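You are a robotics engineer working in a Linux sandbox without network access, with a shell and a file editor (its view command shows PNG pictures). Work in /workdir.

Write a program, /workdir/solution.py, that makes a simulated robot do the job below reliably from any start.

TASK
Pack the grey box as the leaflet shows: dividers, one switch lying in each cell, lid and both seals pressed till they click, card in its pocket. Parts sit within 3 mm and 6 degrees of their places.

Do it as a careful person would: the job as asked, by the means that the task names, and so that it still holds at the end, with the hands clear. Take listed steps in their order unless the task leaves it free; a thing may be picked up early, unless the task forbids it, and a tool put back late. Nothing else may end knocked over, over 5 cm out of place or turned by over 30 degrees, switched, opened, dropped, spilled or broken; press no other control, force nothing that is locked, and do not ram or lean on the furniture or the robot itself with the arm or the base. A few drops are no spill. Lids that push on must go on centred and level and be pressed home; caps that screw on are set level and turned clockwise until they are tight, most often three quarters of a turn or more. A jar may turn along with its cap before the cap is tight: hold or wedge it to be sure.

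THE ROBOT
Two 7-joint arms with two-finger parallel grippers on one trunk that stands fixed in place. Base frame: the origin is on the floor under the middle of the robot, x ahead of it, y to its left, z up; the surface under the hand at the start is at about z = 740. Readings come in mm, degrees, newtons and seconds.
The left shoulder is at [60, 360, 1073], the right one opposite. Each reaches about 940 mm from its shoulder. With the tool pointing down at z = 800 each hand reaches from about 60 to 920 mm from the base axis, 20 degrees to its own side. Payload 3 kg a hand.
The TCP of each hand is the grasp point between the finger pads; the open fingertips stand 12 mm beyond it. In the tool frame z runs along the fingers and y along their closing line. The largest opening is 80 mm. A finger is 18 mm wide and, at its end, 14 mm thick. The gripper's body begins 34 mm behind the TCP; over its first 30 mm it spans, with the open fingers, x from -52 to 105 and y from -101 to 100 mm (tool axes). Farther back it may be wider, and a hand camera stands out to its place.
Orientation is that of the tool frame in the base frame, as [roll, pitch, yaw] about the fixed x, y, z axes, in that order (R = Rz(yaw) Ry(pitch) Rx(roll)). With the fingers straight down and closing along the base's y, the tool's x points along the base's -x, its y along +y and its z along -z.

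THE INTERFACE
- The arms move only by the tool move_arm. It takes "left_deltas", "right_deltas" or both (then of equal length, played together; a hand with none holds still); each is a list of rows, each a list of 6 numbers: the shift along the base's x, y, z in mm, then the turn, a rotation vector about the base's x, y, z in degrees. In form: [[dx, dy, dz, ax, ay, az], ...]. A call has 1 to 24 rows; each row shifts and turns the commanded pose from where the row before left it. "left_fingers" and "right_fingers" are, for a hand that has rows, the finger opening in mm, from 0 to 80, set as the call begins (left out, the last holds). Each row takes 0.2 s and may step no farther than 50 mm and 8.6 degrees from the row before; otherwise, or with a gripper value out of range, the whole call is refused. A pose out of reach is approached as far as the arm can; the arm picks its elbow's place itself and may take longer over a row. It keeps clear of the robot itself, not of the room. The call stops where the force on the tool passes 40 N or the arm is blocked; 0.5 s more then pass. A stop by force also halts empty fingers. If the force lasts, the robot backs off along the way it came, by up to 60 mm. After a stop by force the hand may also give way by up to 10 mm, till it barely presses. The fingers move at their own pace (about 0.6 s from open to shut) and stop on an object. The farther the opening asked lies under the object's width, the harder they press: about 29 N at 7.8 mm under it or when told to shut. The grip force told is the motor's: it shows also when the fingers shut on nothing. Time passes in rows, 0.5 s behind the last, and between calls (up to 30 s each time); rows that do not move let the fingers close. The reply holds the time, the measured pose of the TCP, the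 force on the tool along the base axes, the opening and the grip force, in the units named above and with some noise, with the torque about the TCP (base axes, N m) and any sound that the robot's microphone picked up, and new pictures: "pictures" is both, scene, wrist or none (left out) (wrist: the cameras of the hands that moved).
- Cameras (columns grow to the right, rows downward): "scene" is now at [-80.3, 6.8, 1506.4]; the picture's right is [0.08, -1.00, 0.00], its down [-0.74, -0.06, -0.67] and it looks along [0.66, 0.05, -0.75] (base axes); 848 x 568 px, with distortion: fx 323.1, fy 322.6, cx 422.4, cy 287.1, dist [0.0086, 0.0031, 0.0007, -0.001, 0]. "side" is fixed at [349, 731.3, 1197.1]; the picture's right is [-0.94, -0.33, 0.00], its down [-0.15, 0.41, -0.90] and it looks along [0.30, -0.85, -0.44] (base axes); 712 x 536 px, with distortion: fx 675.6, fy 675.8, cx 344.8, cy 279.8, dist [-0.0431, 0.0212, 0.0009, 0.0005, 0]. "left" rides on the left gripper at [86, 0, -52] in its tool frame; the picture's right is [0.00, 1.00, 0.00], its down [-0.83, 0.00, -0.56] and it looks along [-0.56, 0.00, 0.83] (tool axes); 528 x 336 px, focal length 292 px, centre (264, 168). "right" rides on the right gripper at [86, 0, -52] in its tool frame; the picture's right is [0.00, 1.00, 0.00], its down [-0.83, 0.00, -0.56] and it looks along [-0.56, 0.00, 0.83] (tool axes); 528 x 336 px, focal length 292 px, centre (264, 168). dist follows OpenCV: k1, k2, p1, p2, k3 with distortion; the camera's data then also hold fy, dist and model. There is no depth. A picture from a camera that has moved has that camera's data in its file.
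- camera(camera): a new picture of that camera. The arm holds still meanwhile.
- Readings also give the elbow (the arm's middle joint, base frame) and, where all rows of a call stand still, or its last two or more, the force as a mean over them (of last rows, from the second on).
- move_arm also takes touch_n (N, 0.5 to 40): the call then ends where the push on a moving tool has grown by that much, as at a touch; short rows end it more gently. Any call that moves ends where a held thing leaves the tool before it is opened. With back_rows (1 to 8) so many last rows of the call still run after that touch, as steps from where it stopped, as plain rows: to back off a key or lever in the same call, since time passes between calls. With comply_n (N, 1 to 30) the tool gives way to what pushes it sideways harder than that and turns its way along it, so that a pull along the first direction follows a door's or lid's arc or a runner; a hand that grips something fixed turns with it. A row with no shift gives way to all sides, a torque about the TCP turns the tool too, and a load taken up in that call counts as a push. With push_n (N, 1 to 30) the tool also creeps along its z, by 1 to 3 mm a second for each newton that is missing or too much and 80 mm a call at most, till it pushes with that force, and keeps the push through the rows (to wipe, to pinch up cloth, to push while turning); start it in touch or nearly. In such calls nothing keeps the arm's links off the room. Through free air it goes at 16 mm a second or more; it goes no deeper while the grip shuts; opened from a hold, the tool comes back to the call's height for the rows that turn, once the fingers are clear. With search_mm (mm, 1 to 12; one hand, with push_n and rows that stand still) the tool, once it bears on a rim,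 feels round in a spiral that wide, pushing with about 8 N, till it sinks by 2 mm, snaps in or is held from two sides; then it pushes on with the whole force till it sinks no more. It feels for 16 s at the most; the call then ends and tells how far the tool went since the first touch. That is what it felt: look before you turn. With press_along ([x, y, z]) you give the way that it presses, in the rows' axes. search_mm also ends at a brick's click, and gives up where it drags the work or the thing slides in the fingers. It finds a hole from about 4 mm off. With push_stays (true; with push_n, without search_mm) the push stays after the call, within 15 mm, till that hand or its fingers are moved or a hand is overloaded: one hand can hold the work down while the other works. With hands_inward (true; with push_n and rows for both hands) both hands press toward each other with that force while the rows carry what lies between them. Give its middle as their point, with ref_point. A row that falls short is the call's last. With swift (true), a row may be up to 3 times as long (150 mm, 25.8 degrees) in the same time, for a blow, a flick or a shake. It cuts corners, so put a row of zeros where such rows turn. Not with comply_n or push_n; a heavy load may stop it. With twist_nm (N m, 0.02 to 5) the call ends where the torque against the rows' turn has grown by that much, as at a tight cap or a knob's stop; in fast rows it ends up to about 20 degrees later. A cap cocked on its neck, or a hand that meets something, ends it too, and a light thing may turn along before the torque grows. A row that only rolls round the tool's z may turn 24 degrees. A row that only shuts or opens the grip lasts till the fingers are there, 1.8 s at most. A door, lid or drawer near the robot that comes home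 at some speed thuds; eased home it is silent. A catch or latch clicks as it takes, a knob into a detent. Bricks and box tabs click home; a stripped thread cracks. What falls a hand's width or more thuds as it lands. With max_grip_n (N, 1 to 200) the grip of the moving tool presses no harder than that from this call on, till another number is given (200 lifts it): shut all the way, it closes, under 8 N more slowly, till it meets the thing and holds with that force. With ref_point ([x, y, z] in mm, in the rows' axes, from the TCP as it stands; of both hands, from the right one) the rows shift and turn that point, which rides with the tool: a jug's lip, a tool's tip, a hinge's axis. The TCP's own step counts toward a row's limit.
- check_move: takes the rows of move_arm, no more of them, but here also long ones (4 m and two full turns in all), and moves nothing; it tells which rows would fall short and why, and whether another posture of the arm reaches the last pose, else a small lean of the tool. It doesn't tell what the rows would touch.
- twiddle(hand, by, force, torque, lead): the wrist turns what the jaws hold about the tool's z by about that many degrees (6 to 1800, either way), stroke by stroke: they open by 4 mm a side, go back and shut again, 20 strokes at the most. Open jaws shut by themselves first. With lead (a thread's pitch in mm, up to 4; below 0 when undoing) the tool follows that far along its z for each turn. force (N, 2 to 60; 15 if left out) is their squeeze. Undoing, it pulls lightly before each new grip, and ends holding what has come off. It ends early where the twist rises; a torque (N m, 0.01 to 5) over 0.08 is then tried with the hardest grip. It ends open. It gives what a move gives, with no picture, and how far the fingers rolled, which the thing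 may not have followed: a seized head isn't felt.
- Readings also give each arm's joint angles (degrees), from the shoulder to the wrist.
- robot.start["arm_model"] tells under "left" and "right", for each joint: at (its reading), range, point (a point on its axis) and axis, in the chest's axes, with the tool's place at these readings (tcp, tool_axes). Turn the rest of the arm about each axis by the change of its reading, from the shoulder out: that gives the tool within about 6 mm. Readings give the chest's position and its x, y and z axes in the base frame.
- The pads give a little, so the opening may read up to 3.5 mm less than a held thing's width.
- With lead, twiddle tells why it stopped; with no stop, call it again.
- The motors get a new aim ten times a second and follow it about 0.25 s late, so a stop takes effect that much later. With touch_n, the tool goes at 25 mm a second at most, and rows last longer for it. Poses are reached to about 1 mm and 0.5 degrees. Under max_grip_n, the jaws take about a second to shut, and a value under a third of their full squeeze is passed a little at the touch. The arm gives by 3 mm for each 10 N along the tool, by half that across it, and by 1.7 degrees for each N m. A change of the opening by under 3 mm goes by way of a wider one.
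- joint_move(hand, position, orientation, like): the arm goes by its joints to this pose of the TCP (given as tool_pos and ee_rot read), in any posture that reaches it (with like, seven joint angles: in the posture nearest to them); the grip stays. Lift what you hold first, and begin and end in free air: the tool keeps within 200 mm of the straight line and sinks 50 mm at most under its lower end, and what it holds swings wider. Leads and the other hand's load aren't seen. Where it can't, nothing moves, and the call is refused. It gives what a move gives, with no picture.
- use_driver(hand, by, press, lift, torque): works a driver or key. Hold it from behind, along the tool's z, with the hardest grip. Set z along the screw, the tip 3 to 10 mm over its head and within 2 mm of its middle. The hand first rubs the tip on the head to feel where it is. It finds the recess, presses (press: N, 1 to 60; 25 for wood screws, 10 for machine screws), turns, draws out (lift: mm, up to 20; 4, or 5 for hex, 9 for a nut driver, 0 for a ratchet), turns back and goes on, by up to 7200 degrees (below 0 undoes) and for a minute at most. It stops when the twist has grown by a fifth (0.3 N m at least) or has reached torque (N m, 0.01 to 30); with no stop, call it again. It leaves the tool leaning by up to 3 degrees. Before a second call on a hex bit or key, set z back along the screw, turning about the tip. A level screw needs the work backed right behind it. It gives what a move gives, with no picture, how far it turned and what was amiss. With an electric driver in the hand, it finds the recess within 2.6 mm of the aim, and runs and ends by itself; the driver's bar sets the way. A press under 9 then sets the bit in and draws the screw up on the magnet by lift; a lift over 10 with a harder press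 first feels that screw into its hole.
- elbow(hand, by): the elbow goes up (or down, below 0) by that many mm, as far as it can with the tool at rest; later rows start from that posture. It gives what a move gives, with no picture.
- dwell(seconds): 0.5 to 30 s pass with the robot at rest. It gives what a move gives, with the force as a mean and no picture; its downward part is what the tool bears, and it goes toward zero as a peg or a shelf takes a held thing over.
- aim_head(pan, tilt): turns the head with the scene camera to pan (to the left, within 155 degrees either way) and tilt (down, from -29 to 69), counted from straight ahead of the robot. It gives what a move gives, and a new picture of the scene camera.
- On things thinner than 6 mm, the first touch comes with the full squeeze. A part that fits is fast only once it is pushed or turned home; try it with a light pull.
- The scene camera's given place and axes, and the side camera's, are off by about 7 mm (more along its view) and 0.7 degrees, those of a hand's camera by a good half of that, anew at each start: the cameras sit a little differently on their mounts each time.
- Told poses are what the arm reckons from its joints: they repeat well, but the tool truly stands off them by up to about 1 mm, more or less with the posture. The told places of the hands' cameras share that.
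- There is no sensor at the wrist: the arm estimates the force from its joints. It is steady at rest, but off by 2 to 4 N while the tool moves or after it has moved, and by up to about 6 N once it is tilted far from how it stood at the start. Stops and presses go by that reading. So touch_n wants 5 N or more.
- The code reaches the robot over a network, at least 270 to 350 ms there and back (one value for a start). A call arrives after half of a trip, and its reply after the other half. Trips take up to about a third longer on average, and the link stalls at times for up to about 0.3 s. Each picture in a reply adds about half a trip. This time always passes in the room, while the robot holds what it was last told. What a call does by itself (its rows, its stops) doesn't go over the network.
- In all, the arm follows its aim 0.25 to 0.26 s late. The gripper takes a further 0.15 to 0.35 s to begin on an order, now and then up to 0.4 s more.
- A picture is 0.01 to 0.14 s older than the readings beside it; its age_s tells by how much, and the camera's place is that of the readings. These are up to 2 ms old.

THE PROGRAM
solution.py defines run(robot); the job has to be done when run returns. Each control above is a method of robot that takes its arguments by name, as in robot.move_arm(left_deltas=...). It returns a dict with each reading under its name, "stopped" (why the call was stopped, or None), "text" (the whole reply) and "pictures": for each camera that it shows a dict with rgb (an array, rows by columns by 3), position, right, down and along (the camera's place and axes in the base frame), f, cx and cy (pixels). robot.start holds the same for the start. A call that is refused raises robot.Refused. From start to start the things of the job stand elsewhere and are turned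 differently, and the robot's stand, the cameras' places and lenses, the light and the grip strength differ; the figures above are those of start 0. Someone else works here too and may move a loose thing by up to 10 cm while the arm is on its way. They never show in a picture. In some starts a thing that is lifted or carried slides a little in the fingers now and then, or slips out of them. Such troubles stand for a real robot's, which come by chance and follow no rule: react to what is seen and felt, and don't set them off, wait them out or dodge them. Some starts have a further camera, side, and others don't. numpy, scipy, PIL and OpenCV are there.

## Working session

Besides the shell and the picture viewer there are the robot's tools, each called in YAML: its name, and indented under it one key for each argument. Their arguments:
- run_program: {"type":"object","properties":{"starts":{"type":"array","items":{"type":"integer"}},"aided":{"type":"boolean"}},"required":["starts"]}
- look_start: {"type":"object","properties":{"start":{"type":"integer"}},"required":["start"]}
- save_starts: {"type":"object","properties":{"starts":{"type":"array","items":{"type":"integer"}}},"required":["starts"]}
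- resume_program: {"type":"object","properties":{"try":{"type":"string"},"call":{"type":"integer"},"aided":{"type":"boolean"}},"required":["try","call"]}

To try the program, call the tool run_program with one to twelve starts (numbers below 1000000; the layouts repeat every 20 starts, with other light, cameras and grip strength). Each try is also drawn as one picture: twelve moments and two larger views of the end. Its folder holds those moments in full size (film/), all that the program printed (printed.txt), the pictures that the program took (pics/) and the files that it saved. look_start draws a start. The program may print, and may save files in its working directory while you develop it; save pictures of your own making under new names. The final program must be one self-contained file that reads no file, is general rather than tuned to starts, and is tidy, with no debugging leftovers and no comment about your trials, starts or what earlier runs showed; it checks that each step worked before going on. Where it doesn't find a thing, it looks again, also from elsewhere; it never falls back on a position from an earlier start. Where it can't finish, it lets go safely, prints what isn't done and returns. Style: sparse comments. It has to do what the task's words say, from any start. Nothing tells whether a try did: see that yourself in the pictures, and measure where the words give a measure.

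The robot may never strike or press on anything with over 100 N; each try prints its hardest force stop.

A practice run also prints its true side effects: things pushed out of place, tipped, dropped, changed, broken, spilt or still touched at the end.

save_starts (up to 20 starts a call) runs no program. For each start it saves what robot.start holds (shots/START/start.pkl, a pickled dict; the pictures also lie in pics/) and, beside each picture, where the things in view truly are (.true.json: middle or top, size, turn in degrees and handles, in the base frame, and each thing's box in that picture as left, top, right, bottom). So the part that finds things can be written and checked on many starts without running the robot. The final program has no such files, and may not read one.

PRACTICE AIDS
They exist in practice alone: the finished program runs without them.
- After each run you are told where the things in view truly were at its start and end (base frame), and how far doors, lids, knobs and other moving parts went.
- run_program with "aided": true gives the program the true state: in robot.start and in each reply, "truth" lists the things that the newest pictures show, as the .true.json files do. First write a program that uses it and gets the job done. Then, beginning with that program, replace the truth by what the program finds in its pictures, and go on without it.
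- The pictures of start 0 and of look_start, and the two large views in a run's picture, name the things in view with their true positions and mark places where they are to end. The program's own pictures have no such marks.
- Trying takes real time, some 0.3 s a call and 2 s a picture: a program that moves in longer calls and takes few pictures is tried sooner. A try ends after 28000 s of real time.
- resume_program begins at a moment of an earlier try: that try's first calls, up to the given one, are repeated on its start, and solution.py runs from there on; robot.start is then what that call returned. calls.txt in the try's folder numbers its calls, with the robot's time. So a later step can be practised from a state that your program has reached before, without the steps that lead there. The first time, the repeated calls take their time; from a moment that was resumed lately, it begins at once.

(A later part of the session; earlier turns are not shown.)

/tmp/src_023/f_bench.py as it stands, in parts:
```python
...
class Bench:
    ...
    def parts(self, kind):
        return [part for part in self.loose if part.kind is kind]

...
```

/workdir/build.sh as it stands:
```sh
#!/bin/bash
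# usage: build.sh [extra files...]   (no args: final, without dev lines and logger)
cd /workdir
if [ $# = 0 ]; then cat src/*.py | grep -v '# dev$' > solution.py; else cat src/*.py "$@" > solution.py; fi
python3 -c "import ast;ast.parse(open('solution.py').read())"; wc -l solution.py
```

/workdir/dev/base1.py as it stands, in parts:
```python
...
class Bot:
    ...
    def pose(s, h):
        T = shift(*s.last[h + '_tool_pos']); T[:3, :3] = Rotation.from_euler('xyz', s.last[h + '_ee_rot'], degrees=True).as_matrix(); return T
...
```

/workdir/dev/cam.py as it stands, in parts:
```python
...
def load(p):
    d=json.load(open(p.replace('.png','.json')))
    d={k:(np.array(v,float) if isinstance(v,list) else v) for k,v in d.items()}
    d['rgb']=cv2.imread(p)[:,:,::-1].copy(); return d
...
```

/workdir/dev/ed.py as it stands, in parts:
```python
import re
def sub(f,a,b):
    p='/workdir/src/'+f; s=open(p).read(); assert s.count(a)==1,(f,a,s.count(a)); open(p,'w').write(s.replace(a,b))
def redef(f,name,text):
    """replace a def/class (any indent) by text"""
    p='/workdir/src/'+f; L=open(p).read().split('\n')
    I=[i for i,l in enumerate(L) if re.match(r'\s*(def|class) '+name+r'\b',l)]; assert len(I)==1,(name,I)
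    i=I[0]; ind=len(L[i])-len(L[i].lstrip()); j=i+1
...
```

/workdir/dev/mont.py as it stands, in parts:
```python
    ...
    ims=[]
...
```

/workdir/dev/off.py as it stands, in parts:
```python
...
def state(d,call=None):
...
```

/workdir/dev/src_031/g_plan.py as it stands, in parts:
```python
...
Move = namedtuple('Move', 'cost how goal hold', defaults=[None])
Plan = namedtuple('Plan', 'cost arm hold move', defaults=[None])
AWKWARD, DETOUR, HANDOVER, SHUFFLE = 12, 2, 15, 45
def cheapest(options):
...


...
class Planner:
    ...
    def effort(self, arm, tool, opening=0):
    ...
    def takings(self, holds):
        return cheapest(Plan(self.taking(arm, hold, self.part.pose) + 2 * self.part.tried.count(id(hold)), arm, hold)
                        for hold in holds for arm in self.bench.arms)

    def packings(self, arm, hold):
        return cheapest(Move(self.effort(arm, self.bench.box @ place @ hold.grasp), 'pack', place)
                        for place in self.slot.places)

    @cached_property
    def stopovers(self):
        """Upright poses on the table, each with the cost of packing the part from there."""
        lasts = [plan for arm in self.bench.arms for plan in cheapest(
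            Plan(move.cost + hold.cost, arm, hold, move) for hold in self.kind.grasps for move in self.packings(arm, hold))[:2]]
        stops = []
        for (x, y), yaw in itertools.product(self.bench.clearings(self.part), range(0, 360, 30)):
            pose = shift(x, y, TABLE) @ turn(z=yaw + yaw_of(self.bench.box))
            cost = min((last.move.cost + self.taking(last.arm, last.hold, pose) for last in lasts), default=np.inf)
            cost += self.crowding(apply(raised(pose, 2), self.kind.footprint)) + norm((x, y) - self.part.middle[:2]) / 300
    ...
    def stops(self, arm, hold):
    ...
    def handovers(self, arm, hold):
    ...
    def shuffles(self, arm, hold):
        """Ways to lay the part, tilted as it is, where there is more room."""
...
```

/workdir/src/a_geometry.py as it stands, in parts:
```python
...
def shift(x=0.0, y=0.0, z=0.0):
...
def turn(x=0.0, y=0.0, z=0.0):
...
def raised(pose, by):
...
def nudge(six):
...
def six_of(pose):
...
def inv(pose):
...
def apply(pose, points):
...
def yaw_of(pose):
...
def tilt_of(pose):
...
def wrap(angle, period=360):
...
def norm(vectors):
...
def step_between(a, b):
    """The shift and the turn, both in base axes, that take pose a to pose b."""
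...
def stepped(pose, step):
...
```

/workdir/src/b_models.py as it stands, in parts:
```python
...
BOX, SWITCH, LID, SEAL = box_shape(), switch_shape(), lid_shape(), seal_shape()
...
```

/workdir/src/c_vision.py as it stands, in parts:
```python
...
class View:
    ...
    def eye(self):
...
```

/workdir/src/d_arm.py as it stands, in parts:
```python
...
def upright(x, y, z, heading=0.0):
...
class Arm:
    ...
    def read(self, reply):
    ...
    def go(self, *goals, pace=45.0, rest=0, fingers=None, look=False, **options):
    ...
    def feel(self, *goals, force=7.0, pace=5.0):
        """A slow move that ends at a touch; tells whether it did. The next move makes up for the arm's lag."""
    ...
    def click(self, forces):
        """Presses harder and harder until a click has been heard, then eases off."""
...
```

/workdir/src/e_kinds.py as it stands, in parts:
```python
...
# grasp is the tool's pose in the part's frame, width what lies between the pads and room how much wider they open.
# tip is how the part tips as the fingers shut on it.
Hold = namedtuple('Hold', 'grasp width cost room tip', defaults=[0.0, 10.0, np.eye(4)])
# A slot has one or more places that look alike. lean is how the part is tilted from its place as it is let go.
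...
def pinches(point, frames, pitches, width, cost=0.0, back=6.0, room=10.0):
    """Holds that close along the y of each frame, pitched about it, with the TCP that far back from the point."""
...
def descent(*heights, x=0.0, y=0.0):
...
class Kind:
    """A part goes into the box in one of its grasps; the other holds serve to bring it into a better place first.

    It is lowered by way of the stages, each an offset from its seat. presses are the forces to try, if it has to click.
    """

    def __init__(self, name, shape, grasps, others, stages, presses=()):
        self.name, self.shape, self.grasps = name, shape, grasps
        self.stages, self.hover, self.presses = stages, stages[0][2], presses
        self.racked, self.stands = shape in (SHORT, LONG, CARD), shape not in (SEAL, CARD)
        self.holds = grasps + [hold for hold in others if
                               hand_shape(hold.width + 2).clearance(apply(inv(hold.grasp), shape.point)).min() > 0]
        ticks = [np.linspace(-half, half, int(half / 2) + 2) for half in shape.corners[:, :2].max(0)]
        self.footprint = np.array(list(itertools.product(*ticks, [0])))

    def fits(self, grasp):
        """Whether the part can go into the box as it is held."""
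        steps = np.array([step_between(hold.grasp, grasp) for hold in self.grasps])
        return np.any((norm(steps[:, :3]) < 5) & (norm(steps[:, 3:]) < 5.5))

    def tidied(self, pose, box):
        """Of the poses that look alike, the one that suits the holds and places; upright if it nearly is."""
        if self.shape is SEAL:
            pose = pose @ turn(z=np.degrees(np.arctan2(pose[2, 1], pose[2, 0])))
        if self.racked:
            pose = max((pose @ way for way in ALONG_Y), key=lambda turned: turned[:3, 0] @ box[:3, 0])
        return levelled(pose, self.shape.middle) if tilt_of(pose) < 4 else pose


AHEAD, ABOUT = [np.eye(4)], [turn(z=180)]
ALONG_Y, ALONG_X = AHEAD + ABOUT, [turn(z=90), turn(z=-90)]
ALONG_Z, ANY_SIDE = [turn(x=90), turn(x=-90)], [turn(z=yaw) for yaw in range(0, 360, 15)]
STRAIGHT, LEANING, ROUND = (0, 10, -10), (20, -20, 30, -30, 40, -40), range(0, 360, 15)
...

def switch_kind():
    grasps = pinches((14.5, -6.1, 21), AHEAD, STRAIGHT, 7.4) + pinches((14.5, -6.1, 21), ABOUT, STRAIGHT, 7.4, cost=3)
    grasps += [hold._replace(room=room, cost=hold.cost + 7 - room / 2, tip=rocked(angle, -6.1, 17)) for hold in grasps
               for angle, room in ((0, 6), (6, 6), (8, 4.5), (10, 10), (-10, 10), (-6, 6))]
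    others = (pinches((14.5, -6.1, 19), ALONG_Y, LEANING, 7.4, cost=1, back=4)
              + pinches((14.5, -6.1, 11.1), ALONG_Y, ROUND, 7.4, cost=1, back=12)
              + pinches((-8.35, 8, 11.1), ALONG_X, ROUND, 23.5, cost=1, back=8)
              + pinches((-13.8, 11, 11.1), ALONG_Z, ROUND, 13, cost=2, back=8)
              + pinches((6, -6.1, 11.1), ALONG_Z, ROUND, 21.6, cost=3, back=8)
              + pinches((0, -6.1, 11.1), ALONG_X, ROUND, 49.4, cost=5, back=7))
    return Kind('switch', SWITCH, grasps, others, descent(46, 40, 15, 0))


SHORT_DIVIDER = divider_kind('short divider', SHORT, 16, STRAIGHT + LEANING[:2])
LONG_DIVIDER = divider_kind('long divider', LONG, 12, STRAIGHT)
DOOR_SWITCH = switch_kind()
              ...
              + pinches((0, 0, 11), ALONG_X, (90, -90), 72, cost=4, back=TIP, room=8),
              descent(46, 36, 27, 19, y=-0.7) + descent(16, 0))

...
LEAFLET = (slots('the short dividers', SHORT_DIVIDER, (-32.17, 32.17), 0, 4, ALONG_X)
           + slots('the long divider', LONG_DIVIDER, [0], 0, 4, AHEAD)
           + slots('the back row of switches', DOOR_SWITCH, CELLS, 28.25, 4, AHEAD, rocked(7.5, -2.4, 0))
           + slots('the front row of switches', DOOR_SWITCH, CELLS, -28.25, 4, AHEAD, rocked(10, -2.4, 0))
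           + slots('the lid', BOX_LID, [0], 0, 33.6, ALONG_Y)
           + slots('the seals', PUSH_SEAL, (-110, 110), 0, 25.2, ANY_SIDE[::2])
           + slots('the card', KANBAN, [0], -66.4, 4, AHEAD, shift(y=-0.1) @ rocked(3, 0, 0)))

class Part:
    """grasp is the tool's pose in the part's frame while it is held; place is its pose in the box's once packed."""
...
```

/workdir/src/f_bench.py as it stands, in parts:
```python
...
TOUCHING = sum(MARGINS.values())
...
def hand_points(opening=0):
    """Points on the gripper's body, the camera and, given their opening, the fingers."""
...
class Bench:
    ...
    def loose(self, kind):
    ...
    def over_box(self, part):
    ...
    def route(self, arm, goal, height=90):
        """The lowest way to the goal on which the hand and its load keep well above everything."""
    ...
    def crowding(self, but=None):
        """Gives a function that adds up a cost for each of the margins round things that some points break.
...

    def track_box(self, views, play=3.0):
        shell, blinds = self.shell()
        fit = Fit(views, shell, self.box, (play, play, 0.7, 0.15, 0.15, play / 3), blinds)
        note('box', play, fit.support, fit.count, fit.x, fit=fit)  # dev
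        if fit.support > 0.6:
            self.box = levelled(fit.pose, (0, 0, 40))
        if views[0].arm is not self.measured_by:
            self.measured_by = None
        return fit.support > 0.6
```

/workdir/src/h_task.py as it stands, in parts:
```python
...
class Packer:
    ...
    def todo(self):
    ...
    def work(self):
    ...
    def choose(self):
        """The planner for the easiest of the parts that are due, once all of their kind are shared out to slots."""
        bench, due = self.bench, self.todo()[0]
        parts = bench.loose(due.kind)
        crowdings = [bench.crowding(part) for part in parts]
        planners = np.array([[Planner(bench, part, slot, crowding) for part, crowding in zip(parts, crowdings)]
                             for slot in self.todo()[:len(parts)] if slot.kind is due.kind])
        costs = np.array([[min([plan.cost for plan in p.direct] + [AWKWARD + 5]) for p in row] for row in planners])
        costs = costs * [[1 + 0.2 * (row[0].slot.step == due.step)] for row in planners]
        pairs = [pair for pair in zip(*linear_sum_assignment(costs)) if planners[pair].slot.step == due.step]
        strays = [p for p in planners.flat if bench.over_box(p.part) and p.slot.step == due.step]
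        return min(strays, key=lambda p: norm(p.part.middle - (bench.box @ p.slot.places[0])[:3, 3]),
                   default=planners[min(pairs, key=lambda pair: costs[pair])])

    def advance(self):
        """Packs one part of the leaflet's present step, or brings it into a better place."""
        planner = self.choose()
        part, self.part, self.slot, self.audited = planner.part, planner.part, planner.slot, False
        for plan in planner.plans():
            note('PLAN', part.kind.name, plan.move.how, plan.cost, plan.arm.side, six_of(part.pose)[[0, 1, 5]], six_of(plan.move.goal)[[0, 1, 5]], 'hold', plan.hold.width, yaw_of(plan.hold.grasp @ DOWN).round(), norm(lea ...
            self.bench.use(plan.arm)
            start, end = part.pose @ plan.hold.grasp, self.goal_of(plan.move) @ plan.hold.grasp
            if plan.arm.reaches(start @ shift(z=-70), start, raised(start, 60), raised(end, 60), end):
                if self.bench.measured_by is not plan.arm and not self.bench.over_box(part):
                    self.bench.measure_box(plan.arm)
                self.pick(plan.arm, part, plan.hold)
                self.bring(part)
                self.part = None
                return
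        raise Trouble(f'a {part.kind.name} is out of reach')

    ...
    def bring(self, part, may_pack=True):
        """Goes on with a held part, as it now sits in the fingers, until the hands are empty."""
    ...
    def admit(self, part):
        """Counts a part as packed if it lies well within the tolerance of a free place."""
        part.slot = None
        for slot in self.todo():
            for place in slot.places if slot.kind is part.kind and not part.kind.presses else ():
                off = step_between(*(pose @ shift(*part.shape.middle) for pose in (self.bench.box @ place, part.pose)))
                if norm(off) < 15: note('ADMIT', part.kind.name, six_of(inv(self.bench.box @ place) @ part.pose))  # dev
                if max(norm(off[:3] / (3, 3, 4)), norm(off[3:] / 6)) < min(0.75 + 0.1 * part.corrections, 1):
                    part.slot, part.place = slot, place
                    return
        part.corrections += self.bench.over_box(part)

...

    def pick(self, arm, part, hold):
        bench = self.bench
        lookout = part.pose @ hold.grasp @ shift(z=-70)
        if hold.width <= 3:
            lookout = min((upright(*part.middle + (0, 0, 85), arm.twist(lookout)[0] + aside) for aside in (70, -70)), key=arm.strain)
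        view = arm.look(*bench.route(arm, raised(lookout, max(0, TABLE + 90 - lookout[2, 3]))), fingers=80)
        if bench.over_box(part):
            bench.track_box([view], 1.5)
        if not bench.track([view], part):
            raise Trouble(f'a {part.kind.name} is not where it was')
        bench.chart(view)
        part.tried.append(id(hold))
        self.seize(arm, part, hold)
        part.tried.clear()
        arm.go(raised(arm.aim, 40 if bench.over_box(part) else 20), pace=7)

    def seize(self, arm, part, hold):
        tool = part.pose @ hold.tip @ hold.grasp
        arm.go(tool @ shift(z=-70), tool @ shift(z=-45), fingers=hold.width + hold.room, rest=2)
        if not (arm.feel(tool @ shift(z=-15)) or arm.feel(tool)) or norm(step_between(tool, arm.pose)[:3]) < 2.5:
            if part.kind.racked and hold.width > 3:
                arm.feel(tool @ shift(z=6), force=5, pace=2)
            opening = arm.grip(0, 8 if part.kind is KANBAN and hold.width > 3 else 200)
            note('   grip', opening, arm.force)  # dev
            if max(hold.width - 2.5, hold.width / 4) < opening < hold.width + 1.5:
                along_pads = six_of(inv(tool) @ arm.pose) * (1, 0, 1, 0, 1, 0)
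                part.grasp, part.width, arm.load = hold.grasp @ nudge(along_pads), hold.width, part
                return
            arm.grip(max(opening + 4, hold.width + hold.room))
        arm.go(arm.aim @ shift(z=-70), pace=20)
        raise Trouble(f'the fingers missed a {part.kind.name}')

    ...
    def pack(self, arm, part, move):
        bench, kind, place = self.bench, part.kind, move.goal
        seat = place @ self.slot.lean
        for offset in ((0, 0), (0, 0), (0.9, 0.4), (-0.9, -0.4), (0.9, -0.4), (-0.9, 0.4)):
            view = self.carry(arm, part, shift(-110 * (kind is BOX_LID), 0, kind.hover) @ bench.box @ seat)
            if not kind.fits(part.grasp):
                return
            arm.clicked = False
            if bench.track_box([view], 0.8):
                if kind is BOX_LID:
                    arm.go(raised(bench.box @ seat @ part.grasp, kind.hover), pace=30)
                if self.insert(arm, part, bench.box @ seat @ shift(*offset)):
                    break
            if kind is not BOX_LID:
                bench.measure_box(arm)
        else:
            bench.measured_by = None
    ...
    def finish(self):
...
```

```bash
cd /workdir
ls start0 start0/pics; python3 - <<'E'
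import json
j=json.load(open('/workdir/shots/0/pics/000_scene.true.json')); print(j.keys())
for t in j['things']:
    if 'card' in t['name'] or 'grey ret' in t['name']: print(t)
E
cd dev; python3 - <<'E'
from off import *
for p in sorted(glob.glob('/workdir/runs/039*')+glob.glob('/workdir/runs/033*')+glob.glob('/workdir/runs/031*')):
    LOG=pickle.load(open(p+'/log.pkl','rb'))[0]
    for n,k,o in LOG[::-1]:
        T=o.get('truth',[]); c=[t for t in T if 'card' in t['name']]; b=[t for t in T if 'grey ret' in t['name']]; l=[t for t in T if 'box lid' in t['name']]
        if c and b and l:
            B=shift(*b[0]['centre'][:2],740)@turn(z=b[0]['yaw'])@shift(y=6); print(p[-12:],apply(inv(B),c[0]['centre']),c[0]['tilt'],apply(inv(B),l[0]['centre'])); break
E
```

```text
start0:
pics

start0/pics:
000_left.json
000_left.png
000_right.json
000_right.png
000_scene.json
000_scene.png
000_side.json
000_side.png
dict_keys(['time_s', 'things'])
{'name': 'grey returnable box', 'centre': [678.0, -49.0, 760.0], 'size': [236.0, 128.0, 40.0], 'yaw': -82.0, 'tilt': 0, 'foot_top_z': [740.0, 780.0], 'box': [421, 251, 494, 289]}
{'name': 'pink kanban card', 'centre': [450.0, -148.0, 768.0], 'size': [72.0, 2.0, 50.0], 'yaw': -90.0, 'tilt': 3, 'foot_top_z': [743.0, 793.0], 'box': [479, 322, 508, 333]}
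/031_start10 [ 109.01 -219.31   28.  ] 3 [-0.52 -0.02 48.  ]
/031_start11 [ 107.46 -203.15   28.  ] 3 [-156.27 -163.75   13.  ]
/031_start12 [  86.03 -207.13   28.  ] 3 [ 0.21 -0.   48.  ]
/031_start13 [  0.91 -65.13  29.  ] 0 [-0.68  0.04 46.  ]
/031_start14 [ 106.34 -196.17   28.  ] 3 [-0.1 -0.  48. ]
/031_start15 [ 106.42 -211.89   28.  ] 3 [ 0.09 -1.   48.  ]
/031_start17 [ 101. -222.   28.] 3 [-221. -191.   13.]
s/031_start9 [ 103. -211.   28.] 3 [ 0.  0. 48.]
s/033_start0 [  1.63 -65.99  29.  ] 3 [-0.05  0.08 46.  ]
/033_start15 [  1. -65.  29.] 0 [ 0.  0. 46.]
/033_start16 [ -0.03 -65.01  29.  ] 0 [ 0.1 -0.  46. ]
/033_start18 [ -0.08 -68.01  29.  ] 172 [ 0.09 -1.   46.  ]
s/039_start1 [  29.35 -262.47   28.  ] 3 [-242.53 -189.66   13.  ]
s/039_start2 [ -0.03 -65.01  29.  ] 3 [ 0.1 -0.  46. ]
s/039_start3 [ -0.1  -66.03  29.  ] 0 [ 0.17 -1.   46.  ]
s/039_start4 [ -0.06 -65.03  29.  ] 3 [-0.79  0.03 46.  ]
s/039_start5 [ -0.04 -64.08  29.  ] 3 [-0.68  0.04 46.  ]
s/039_start6 [  0.03 -64.03  29.  ] 3 [-0.21 -0.   46.  ]
```

```bash
cd /workdir/dev; cp -r ../src src_039; python3 - <<'E'
from ed import *
# kinds
sub('e_kinds.py', """# tip is how the part tips as the fingers shut on it.
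Hold = namedtuple('Hold', 'grasp width cost room tip', defaults=[0.0, 10.0, np.eye(4)])""", """Hold = namedtuple('Hold', 'grasp width cost room', defaults=[0.0, 10.0])""")
redef('e_kinds.py', 'switch_kind', '''
def switch_kind():
    def also_narrow(holds):
        return holds + [hold._replace(room=6, cost=hold.cost + 4) for hold in holds]

    grasps = pinches((14.5, -6.1, 21), AHEAD, STRAIGHT, 7.4) + pinches((14.5, -6.1, 21), ABOUT, STRAIGHT, 7.4, cost=3)
    others = (pinches((14.5, -6.1, 19), ALONG_Y, LEANING, 7.4, cost=1, back=4)
              + pinches((14.5, -6.1, 11.1), ALONG_Y, ROUND, 7.4, cost=1, back=13.5)
              + pinches((-8.35, 8, 11.1), ALONG_X, ROUND, 23.5, cost=1, back=8)
              + pinches((-13.8, 16, 11.1), ALONG_Z, ROUND, 13, cost=2, back=8)
              + pinches((6, -6.1, 11.1), ALONG_Z, ROUND, 21.6, cost=3, back=8)
              + pinches((0, -6.1, 11.1), ALONG_X, ROUND, 49.4, cost=5, back=7))
    return Kind('switch', SWITCH, also_narrow(grasps), also_narrow(others), descent(46, 40, 15, 0))
''')
sub('e_kinds.py', "presses=()):", "presses=(), play=1):")
sub('e_kinds.py', "self.name, self.shape, self.grasps = name, shape, grasps", "self.name, self.shape, self.grasps, self.play = name, shape, grasps, play")
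sub('e_kinds.py', """presses are the forces to try, if it has to click.
""", """presses are the forces to try, if it has to click.
    play scales how far it may have slid along the pads and swung between them.
""")
redef('e_kinds.py', 'fits', '''
    def fits(self, grasp):
        """Whether the part can go into the box as it is held."""
        steps = np.array([step_between(hold.grasp, grasp) for hold in self.grasps]) / (self.play, 1, 1, 1, self.play, 1)
        return np.any((norm(steps[:, :3]) < 5) & (norm(steps[:, 3:]) < 5.5))
''')
sub('e_kinds.py', "descent(46, 36, 27, 19, y=-0.7) + descent(16, 0))", "descent(46, 36, 27, 19, y=-0.7) + descent(16, 0), play=5)")
sub('e_kinds.py', "-66.4, 4, AHEAD, shift(y=-0.1)", "-66, 4, AHEAD, shift(y=-0.5)")
# planner
sub('g_plan.py', "pose @ hold.tip @ hold.grasp", "pose @ hold.grasp")
sub('h_task.py', "part.pose @ hold.tip @ hold.grasp", "part.pose @ hold.grasp")
s=open('/workdir/src/g_plan.py').read()
a=s.index("    @cached_property\n    def direct")
s=s[:a]+'''    def drags(self, goal):
        """Ways to drag the part to the goal, with the shut fingers pressed on its top."""
        part = self.part
        corners = apply(part.pose, part.shape.corners)
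        top = corners[corners[:, 2] > corners[:, 2].max() - 1.5].mean(0)
        plans = []
        for arm, yaw in itertools.product(self.bench.arms, range(0, 360, 30)):
            grasp = inv(part.pose) @ upright(*top + (0, 0, 12.5), yaw_of(part.pose) + yaw)
            cost = max(self.effort(arm, pose @ grasp, 1) for pose in (part.pose, goal)) + abs(wrap(yaw - 90, 180)) / 30
            plans.append(Plan(cost + (arm is not self.bench.measured_by), arm, Hold(grasp, 0), Move(cost, 'drag', goal)))
        return cheapest(plans)[:4]

    @cached_property
    def corrections(self):
        """Drags for a switch that lies in the cell, but not quite in its place."""
        goal = self.bench.box @ self.slot.places[0]
        near = np.all(abs(step_between(goal, self.part.pose)) < (15, 15, 3, 13, 13, 35))
        return self.drags(goal) if near and self.kind is DOOR_SWITCH else []

    def freeings(self, cost):
        """Drags to where it would cost clearly less than this to take the part."""
        part, moves = self.part, []
        holds = [hold for hold in self.kind.holds if tilt_of(part.pose @ hold.grasp) > 140]
        for way, far, yaw in itertools.product(range(0, 360, 30), (3, 5, 8, 12, 16, 30, 50), (0, 15, -15)):
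            goal = stepped(part.pose, np.r_[apply(turn(z=way + yaw_of(self.bench.box)), (far, 0, 0)), 0, 0, yaw])
            poses = [stepped(part.pose, share * step_between(part.pose, goal)) for share in np.arange(1, 0, -12 / far)]
            if all(self.crowding(apply(raised(pose, 3), part.shape.point)) < TOUCHING for pose in poses):
                easiest = min(hold.cost + self.crowding(apply(goal @ hold.grasp, hand_points(hold.width + hold.room))) for hold in holds)
                moves.append(Move(easiest + far / 15 + abs(yaw) / 10, 'drag', goal))
        return [plan for move in cheapest(moves)[:5] if move.cost + 5 < cost for plan in self.drags(move.goal)]

    @cached_property
    def direct(self):
        return self.corrections or cheapest(plan._replace(cost=plan.cost + move.cost, move=move)
                                            for plan in self.takings(self.kind.grasps)
                                            for move in self.packings(plan.arm, plan.hold)[:1])

    def plans(self):
        """Ways to go about the part, best first, each with the move that would follow."""
        yield from (plan for plan in self.direct[:6] if plan.cost < AWKWARD or self.corrections)
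        plans, takings = [plan for plan in self.direct if plan.cost >= AWKWARD], self.takings(self.kind.holds)
        easiest = min([plan.cost for plan in takings] + [TOUCHING])
        if easiest > AWKWARD:
            yield from self.freeings(easiest)
        for rank, plan in enumerate(takings[:60]):
            moves = (self.stops(plan.arm, plan.hold) + (self.shuffles(plan.arm, plan.hold) if rank < 2 else [])
                     + (self.handovers(plan.arm, plan.hold) if rank < 12 and tilt_of(self.part.pose) > 20 else []))
            plans += [plan._replace(cost=plan.cost + move.cost, move=move) for move in cheapest(moves)[:1]]
        yield from cheapest(plans)[:20]
'''
open('/workdir/src/g_plan.py','w').write(s)
# task
sub('h_task.py', """        strays = [p for p in planners.flat if bench.over_box(p.part) and p.slot.step == due.step]
""", """        settled = {p.part for p in planners.flat if p.corrections}
        strays = [p for p in planners.flat if bench.over_box(p.part) and p.part not in settled and p.slot.step == due.step]
""")
sub('h_task.py', """                self.pick(plan.arm, part, plan.hold)
                self.bring(part)
                self.part = None
                return
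""", """                if plan.move.how == 'drag':
                    self.drag(plan.arm, part, plan.hold.grasp, plan.move.goal)
                    return
                self.pick(plan.arm, part, plan.hold)
                self.bring(part)
                self.part = None
                return
""")
sub('h_task.py', """    def pick(self, arm, part, hold):""", """    def drag(self, arm, part, grasp, goal):
        start = part.pose @ grasp
        step = step_between(start, goal @ grasp) * (1, 1, 0, 0, 0, 1)
        arm.go(*self.bench.route(arm, raised(start, 45)), fingers=0, rest=2)
        touched = arm.feel(raised(start, 7)) or arm.feel(raised(start, -5), force=5, pace=2)
        if touched and (arm.pose - start)[2, 3] < 5:
            pressed = raised(arm.aim, -1.4)
            arm.go(pressed, stepped(pressed, step), pace=2, rest=2)
            part.pose = stepped(start, step) @ inv(grasp)
        arm.go(raised(arm.aim, 4), raised(arm.aim, 45), pace=10)

    def pick(self, arm, part, hold):""")
sub('h_task.py', """                if max(norm(off[:3] / (3, 3, 4)), norm(off[3:] / 6)) < min(0.75 + 0.1 * part.corrections, 1):""",
"""                if max(norm(off[:3] / (3, 3, 5)), norm(off[3:] / 6)) < share:""")
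sub('h_task.py', """        part.slot = None
        for slot in self.todo():""", """        part.slot = None
        share = min((0.6 if part.kind is DOOR_SWITCH else 0.75) + 0.1 * part.corrections, 1)
        for slot in self.todo():""")
sub('h_task.py', "bench.track_box([view], 0.8)", "bench.track_box([view], 0.8, adopt=kind is not DOOR_SWITCH)")
sub('f_bench.py', "def track_box(self, views, play=3.0):", "def track_box(self, views, play=3.0, adopt=True):")
sub('f_bench.py', """        if fit.support > 0.6:
            self.box = levelled""", """        if fit.support > 0.6 and adopt:
            self.box = levelled""")
sub('h_task.py', "> 24:", "> 30:")
E
cat > x8.py <<'E'
RESUME = ('039_start1', 111)
def experiment(P):
    b = P.bench; P.part = min(b.loose(DOOR_SWITCH), key=lambda p: -p.pose[2, 3]); P.slot = P.todo()[0]
    global LEAFLET
    LEAFLET[9:] = []
    P.work(); P.finish()
E
python3 - <<'E'
from off import *
P=state('039_start1',120); t=time.time(); pl=P.choose(); print(six_of(inv(P.bench.box)@pl.part.pose))
for p in itertools.islice(pl.plans(),6): print(p.cost,p.arm.side,p.move.how,step_between(pl.part.pose,p.move.goal))
print(time.time()-t)
pl.part.pose=next(pl.plans()).move.goal; t=time.time(); pl=P.choose()
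for p in itertools.islice(pl.plans(),4): print(p.cost,p.arm.side,p.move.how,p.hold[1:],six_of(p.hold.grasp),p.move.hold and (p.move.hold[1:],six_of(p.move.hold.grasp)))
print(time.time()-t)
E
```

```text
[-334.92  160.28    0.76    0.05    0.04   56.19]
5.992016362446712 left pack [-784.27 -228.33 -736.59   -0.07    0.     28.19]
7.626842931284363 left pack [-784.27 -228.33 -736.59   -0.07    0.     28.19]
9.992016362446712 left pack [-784.27 -228.33 -736.59   -0.07    0.     28.19]
11.626842931284363 left pack [-784.27 -228.33 -736.59   -0.07    0.     28.19]
11.012547249019093 left set down [-209.27 -126.58   -0.59   -0.      0.09 -146.19]
11.480329488015247 left set down [-209.27 -126.58   -0.59   -0.      0.09 -146.19]
2.294837474822998
10.45397484363195 left set down (7.4, 1, 10.0) [  14.5   -6.1   24.6 -180.     0.     0. ] None
10.517560206725031 left set down (23.5, 1, 10.0) [  -8.35    8.     19.1  -127.28  127.28    0.  ] None
10.551763902164137 left set down (23.5, 1, 10.0) [ -8.35   8.    19.1  127.28 127.28  -0.  ] None
12.452074853496438 left set down (7.4, 3, 10.0) [  14.5   -6.1   27.  -180.     0.     0. ] None
2.6023128032684326
```

```bash
cd /workdir/dev; python3 - <<'E'
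from off import *
P=state('039_start1',120); P.bench.parts.append(Part(DOOR_SWITCH,nudge([622.96,-44.55,765.77,-38.16,175.32,0.67]))); t=time.time(); pl=P.choose(); print(six_of(inv(P.bench.box)@pl.part.pose))
for p in itertools.islice(pl.plans(),6): print(p.cost,p.arm.side,p.move.how,step_between(pl.part.pose,p.move.goal))
print(time.time()-t)
pl.part.pose=next(pl.plans()).move.goal; t=time.time(); pl=P.choose()
for p in itertools.islice(pl.plans(),4): print(p.cost,p.arm.side,p.move.how,p.hold[1:],six_of(p.hold.grasp),p.move.hold and (p.move.hold[1:],six_of(p.move.hold.grasp)))
print(time.time()-t)
E
```

```text
[ -51.06  -29.79   25.94 -146.36  104.53    1.1 ]
0.5868701934814453Traceback (most recent call last):
  File "<stdin>", line 5, in <module>
StopIteration
```

```bash
cd /workdir/dev; python3 - <<'E'
from off import *
P=state('039_start1',120); b=P.bench; b.parts.append(Part(DOOR_SWITCH,nudge([622.96,-44.55,765.77,-38.16,175.32,0.67]))); pl=P.choose(); part=pl.part
c=apply(inv(b.box)@part.pose,SWITCH.corners); print(c.min(0),c.max(0))
holds=[h for h in DOOR_SWITCH.holds if tilt_of(part.pose@h.grasp)>140]; print(len(holds))
for far in (0,8,12,16,20):
  for yaw in (0,15,-15,-19):
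    goal=stepped(part.pose,np.r_[apply(turn(z=180+yaw_of(b.box)),(far,0,0)),0,0,yaw]); c=apply(inv(b.box)@goal,SWITCH.corners)
    print(far,yaw,c.min(0)[:2],c.max(0)[:2],pl.crowding(apply(raised(goal,3),SWITCH.point)).round(),min(h.cost+pl.crowding(apply(goal@h.grasp,hand_points(h.width+h.room))) for h in holds).round())
E
```

```text
[-77.69 -52.38   4.04] [-33.82  -2.95  25.9 ]
48
0 0 [-77.69 -52.38] [-33.82  -2.95] 74.0 76.0
0 15 [-79.97 -48.96] [-29.18  -2.93] 82.0 76.0
0 -15 [-73.59 -54.26] [-30.57  -4.14] 77.0 74.0
0 -19 [-72.24 -54.49] [-29.88  -4.76] 79.0 74.0
8 0 [-85.69 -52.38] [-41.82  -2.95] 14.0 76.0
8 15 [-87.97 -48.96] [-37.18  -2.93] 14.0 76.0
8 -15 [-81.59 -54.26] [-38.57  -4.14] 79.0 76.0
8 -19 [-80.24 -54.49] [-37.88  -4.76] 79.0 74.0
12 0 [-89.69 -52.38] [-45.82  -2.95] 14.0 76.0
12 15 [-91.97 -48.96] [-41.18  -2.93] 8.0 76.0
12 -15 [-85.59 -54.26] [-42.57  -4.14] 14.0 56.0
12 -19 [-84.24 -54.49] [-41.88  -4.76] 79.0 19.0
16 0 [-93.69 -52.38] [-49.82  -2.95] 14.0 76.0
16 15 [-95.97 -48.96] [-45.18  -2.93] 83.0 76.0
16 -15 [-89.59 -54.26] [-46.57  -4.14] 78.0 9.0
16 -19 [-88.24 -54.49] [-45.88  -4.76] 79.0 9.0
20 0 [-97.69 -52.38] [-53.82  -2.95] 83.0 76.0
20 15 [-99.97 -48.96] [-49.18  -2.93] 83.0 76.0
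20 -15 [-93.59 -54.26] [-50.57  -4.14] 75.0 9.0
20 -19 [-92.24 -54.49] [-49.88  -4.76] 79.0 5.0
```

```bash
cd /workdir/dev; python3 - <<'E'
from ed import *
redef('g_plan.py','freeings','''
    def freeings(self, cost):
        """Drags to where it would cost clearly less than this to take the part."""
        def unhindered(step):
            shares = np.arange(1, 0.1, -12 / norm(step[:2]))
            return all(self.crowding(apply(raised(stepped(part.pose, share * step), 2), core)) < TOUCHING for share in shares)

        def rated(step):
            goal = stepped(part.pose, step)
            costs = [hold.cost + self.crowding(apply(goal @ hold.grasp, hand_points(hold.width + hold.room))) for hold in holds]
            return Move(min(costs, default=np.inf) + norm(step) / 15, 'drag', goal)

        part = self.part
        core = 0.93 * part.shape.point + 0.07 * part.shape.middle
        holds = [hold for hold in self.kind.holds if tilt_of(part.pose @ hold.grasp) > 150]
        steps = np.random.default_rng(part.corrections).normal(size=(5000, 6)) * (18, 18, 0, 0, 0, 18)
        moves = cheapest(map(rated, itertools.islice(filter(unhindered, steps), 250)))
        return [plan for move in moves[:5] if move.cost + 5 < cost for plan in self.drags(move.goal)]
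''')
E
python3 - <<'E'
from off import *
P=state('039_start1',120); P.bench.parts.append(Part(DOOR_SWITCH,nudge([622.96,-44.55,765.77,-38.16,175.32,0.67]))); t=time.time(); pl=P.choose(); print(six_of(inv(P.bench.box)@pl.part.pose))
for p in itertools.islice(pl.plans(),6): print(p.cost,p.arm.side,p.move.how,step_between(pl.part.pose,p.move.goal))
print(time.time()-t)
pl.part.pose=next(pl.plans()).move.goal; t=time.time(); pl=P.choose()
for p in itertools.islice(pl.plans(),4): print(p.cost,p.arm.side,p.move.how,p.hold[1:],six_of(p.hold.grasp),p.move.hold and (p.move.hold[1:],six_of(p.move.hold.grasp)))
print(time.time()-t)
E
```

```text
[ -51.06  -29.79   25.94 -146.36  104.53    1.1 ]
1.5587096214294434Traceback (most recent call last):
  File "<stdin>", line 5, in <module>
StopIteration
```

```bash
cd /workdir/dev; python3 - <<'E'
from off import *
P=state('039_start1',120); b=P.bench; b.parts.append(Part(DOOR_SWITCH,nudge([622.96,-44.55,765.77,-38.16,175.32,0.67]))); pl=P.choose(); part=pl.part
core = 0.93 * part.shape.point + 0.07 * part.shape.middle
holds=[h for h in DOOR_SWITCH.holds if tilt_of(part.pose@h.grasp)>150]; print(len(holds))
steps = np.random.default_rng(0).normal(size=(5000, 6)) * (18, 18, 0, 0, 0, 18)
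ok=[s for s in steps if pl.crowding(apply(raised(stepped(part.pose,s),2),core))<TOUCHING]; print(len(ok))
r=sorted(((min(h.cost+pl.crowding(apply(stepped(part.pose,s)@h.grasp,hand_points(h.width+h.room))) for h in holds),tuple(s)) for s in ok))
for c,s in r[:6]: 
    s=np.array(s); print(c,s,[pl.crowding(apply(raised(stepped(part.pose,k*s),2),core)) for k in np.arange(1,0.1,-12/norm(s[:2]))],len(pl.drags(stepped(part.pose,s))))
corners = apply(part.pose, part.shape.corners); top = corners[corners[:, 2] > corners[:, 2].max() - 1.5].mean(0); print(apply(inv(b.box),top))
print([pl.crowding(apply(upright(*top+(0,0,12.5),yaw_of(part.pose)+y),hand_points(1))).round() for y in range(0,180,30)])
E
```

```text
40
240
1.0 [-58.52  20.5   -0.     0.    -0.     3.99] [np.float64(4.0), np.float64(87.34051134193828), np.float64(87.32684842480546), np.float64(87.21707748768426), np.float64(87.10566387521226)] 0
1.0 [-55.36  10.71  -0.     0.     0.   -26.13] [np.float64(4.0), np.float64(87.34051134193828), np.float64(87.31312705766538), np.float64(87.20335612054407), np.float64(85.68775045702137)] 0
1.0 [-19.42  68.81   0.     0.    -0.    11.52] [np.float64(4.0), np.float64(87.20335612054407), np.float64(87.36341925384352), np.float64(83.67693937288016), np.float64(83.18458210678159), np.float64(8.0)] 0
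2.0 [-55.95   4.79  -0.    -0.     0.     8.86] [np.float64(8.0), np.float64(87.36341925384352), np.float64(87.29940569052519), np.float64(87.1759133862638), np.float64(85.678860566597)] 0
2.0 [  1.    18.07  -0.     0.     0.   -19.22] [np.float64(8.0), np.float64(4.0)] 0
2.0 [  7.23 -43.64  -0.    -0.    -0.   -20.16] [np.float64(8.0), np.float64(79.34810347015627), np.float64(83.33245296452844), np.float64(83.25824158910473)] 0
[-44.93 -25.06  25.33]
[np.float64(63.0), np.float64(63.0), np.float64(63.0), np.float64(63.0), np.float64(63.0), np.float64(63.0)]
```

```bash
cd /workdir/dev; python3 - <<'E'
from ed import *
redef('g_plan.py','drags','''
    def drags(self, goal):
        """Ways to drag the part to the goal, with the shut fingers pressed on its top."""
        part, plans = self.part, []
        corners = apply(part.pose, part.shape.corners)
        top = shift(*corners[corners[:, 2] > corners[:, 2].max() - 1.5].mean(0)) @ turn(z=yaw_of(part.pose))
        for arm, x, y, yaw in itertools.product(self.bench.arms, (0, -8, 8), (0, -5, 5), range(0, 360, 30)):
            grasp = inv(part.pose) @ top @ upright(x, y, 12.5, yaw)
            cost = max(self.effort(arm, pose @ grasp, 1) for pose in (part.pose, goal))
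            cost += abs(wrap(yaw - 90, 180)) / 25 + (abs(x) + 3 * abs(y)) / 5 + (arm is not self.bench.measured_by)
            plans.append(Plan(cost, arm, Hold(grasp, 0), Move(cost, 'drag', goal)))
        return cheapest(plans)[:4]
''')
E
python3 - <<'E'
from off import *
P=state('039_start1',120); P.bench.parts.append(Part(DOOR_SWITCH,nudge([622.96,-44.55,765.77,-38.16,175.32,0.67]))); t=time.time(); pl=P.choose(); print(six_of(inv(P.bench.box)@pl.part.pose))
for p in itertools.islice(pl.plans(),3): print(p.cost,p.arm.side,p.move.how,step_between(pl.part.pose,p.move.goal),six_of(p.hold.grasp))
print(time.time()-t)
pl.part.pose=next(pl.plans()).move.goal; t=time.time(); pl=P.choose()
for p in itertools.islice(pl.plans(),4): print(p.cost,p.arm.side,p.move.how,p.hold[1:],six_of(p.hold.grasp),p.move.hold and (p.move.hold[1:],six_of(p.move.hold.grasp)))
print(time.time()-t)
E
cd ..; sed -n 111,113p runs/039_start1/calls.txt; ./build.sh dev/logger.py dev/x8.py dev/restore.py
```

```text
[ -51.06  -29.79   25.94 -146.36  104.53    1.1 ]
9.133077156945482 right drag [  1.    18.07   0.    -0.     0.   -19.22] [ -2.62  -2.28 -11.87  -0.28   0.74 -90.  ]
9.229770820340262 left drag [  1.    18.07   0.    -0.     0.   -19.22] [ -2.62  -2.28 -11.87   0.74   0.28  90.  ]
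10.333077156945482 right drag [  1.    18.07   0.    -0.     0.   -19.22] [ -2.62  -2.28 -11.87  -0.07   0.75 -60.  ]
1.7621221542358398
45.8262275588139 left hand over (7.4, 1, 10.0) [11.01 -6.1  -1.94  0.   15.    0.  ] ((7.4, 0.0, 10.0), array([ 14.5,  -6.1,  27. ,   0. , 180. ,   0. ]))
46.04364307533091 left hand over (7.4, 1, 10.0) [14.5 -6.1 -2.4  0.  -0.   0. ] ((7.4, 0.0, 10.0), array([ 14.5,  -6.1,  27. ,   0. , 180. ,   0. ]))
46.34466007008821 left hand over (7.4, 1, 10.0) [ 11.01  -6.1   -1.94  23.49  -0.   178.46] ((7.4, 3, 10.0), array([  14.5,   -6.1,   27. , -180. ,    0. ,    0. ]))
46.56976260151427 left hand over (7.4, 1, 10.0) [ 14.5  -6.1  -2.4   0.   -0.  180. ] ((7.4, 3, 10.0), array([  14.5,   -6.1,   27. , -180. ,    0. ,    0. ]))
2.9774603843688965
111 255.1 s move_arm
112 258.4 s move_arm
113 262.0 s move_arm
1727 solution.py
```

resume_program:
  try: "039_start1"
  call: 111
  aided: true

```text
start 1: the program ran to its end; ended at 2422 s after 887 calls; force stops 0; side effects: none; picture: runs/042_start1/film.png
truly, at the start (base frame, mm): grey returnable box middle [640.0, -78.0, 760.0], turned -87.0 degrees; short divider middle [469.0, -148.0, 759.0], turned -90.0 degrees; short divider middle [435.0, -148.0, 759.0], turned -90.0 degrees; long divider middle [503.0, -148.0, 759.0], turned -90.0 degrees; finished switch middle [572.0, 214.0, 751.0], turned -14.0 degrees; finished switch middle [569.0, 117.0, 751.0], turned -1.0 degrees; finished switch middle [784.0, 256.0, 751.0], turned -28.0 degrees; finished switch middle [653.0, 142.0, 751.0], turned -9.0 degrees; finished switch middle [679.0, 241.0, 751.0], turned 110.0 degrees; finished switch middle [739.0, 159.0, 751.0], turned -117.0 degrees; pink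 kanban card middle [400.0, -148.0, 768.0], turned -90.0 degrees; yellow box lid middle [444.0, 130.0, 753.0], turned -84.0 degrees; red push seal middle [619.0, -270.0, 752.0], turned -5.0 degrees; red push seal middle [529.0, -92.0, 752.0], turned -40.0 degrees; white glide track middle [638.0, 323.0, 759.0], turned -90.0 degrees; grey pipe rail middle [636.0, 400.0, 760.0], turned 0.0 degrees
truly, at the end (base frame, mm): grey returnable box middle [652.0, -92.0, 760.0], turned -84.0 degrees; short divider middle [655.0, -60.0, 760.0], turned -174.0 degrees; short divider middle [661.0, -124.0, 760.0], turned -174.0 degrees; long divider middle [658.0, -92.0, 760.0], turned -84.0 degrees; finished switch middle [680.0, -24.0, 755.0], turned -84.0 degrees; finished switch middle [625.0, -44.0, 755.0], turned -155.0 degrees; finished switch middle [686.0, -89.0, 755.0], turned -85.0 degrees; finished switch middle [550.0, 80.0, 751.0], turned -174.0 degrees; finished switch middle [692.0, -154.0, 755.0], turned -83.0 degrees; finished switch middle [500.0, -20.0, 751.0], turned -174.0 degrees; pink kanban card middle [400.0, -148.0, 768.0], turned -90.0 degrees; yellow box lid middle [444.0, 130.0, 753.0], turned -84.0 degrees; red push seal middle [619.0, -270.0, 752.0], turned -5.0 degrees; red push seal middle [529.0, -92.0, 752.0], turned -40.0 degrees; short blue post middle [482.0, 472.0, 775.0], turned -90.0 degrees; short blue post middle [482.0, 648.0, 775.0], turned -90.0 degrees
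truly, parts that move: first cover tip slides from 0 (shut) to 4 (open) mm: 0 at the start, 0 to 0 on the way, 0 at the end; second cover tip slides from 0 (shut) to 4 (open) mm: 0 at the start, 0 to 0 on the way, 0 at the end
 File "solution.py", line 1710, in experiment
    P.work(); P.finish()
    ~~~~~~^^
  File "solution.py", line 1382, in work
    raise trouble
  File "solution.py", line 1391, in work
    self.advance()
    ~~~~~~~~~~~~^^
  File "solution.py", line 1426, in advance
    self.bring(part)
    ~~~~~~~~~~^^^^^^
  File "solution.py", line 1447, in bring
    {'pack': self.pack, 'set down': self.set_down, 'hand over': self.hand_over}[move.how](arm, part, move)
    ~~~~~~~~~~~~~~~~~~~~~~~~~~~~~~~~~~~~~~~~~~~~~~~~~~~~~~~~~~~~~~~~~~~~~~~~~~~~~~~~~~~~~^^^^^^^^^^^^^^^^^
  File "solution.py", line 1610, in pack
    raise Trouble(f'a {kind.name} does not go in')
<run_path>.Trouble: a switch does not go in

107 a switch does not go in; 130 a part slipped out of the fingers; 177 a switch does not go in; 237 a switch does not go in; 297 a switch does not go in; 353 a switch does not go in; 409 a switch does not go in; 468 a switch does not go in; 528 a switch does not go in; 587 a switch does not go in; 643 a switch does not go in; 703 a switch does not go in; 762 a switch does not go in; 818 a switch does not go in; 874 a switch does not go in
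cpu 92 s, calls 888
```

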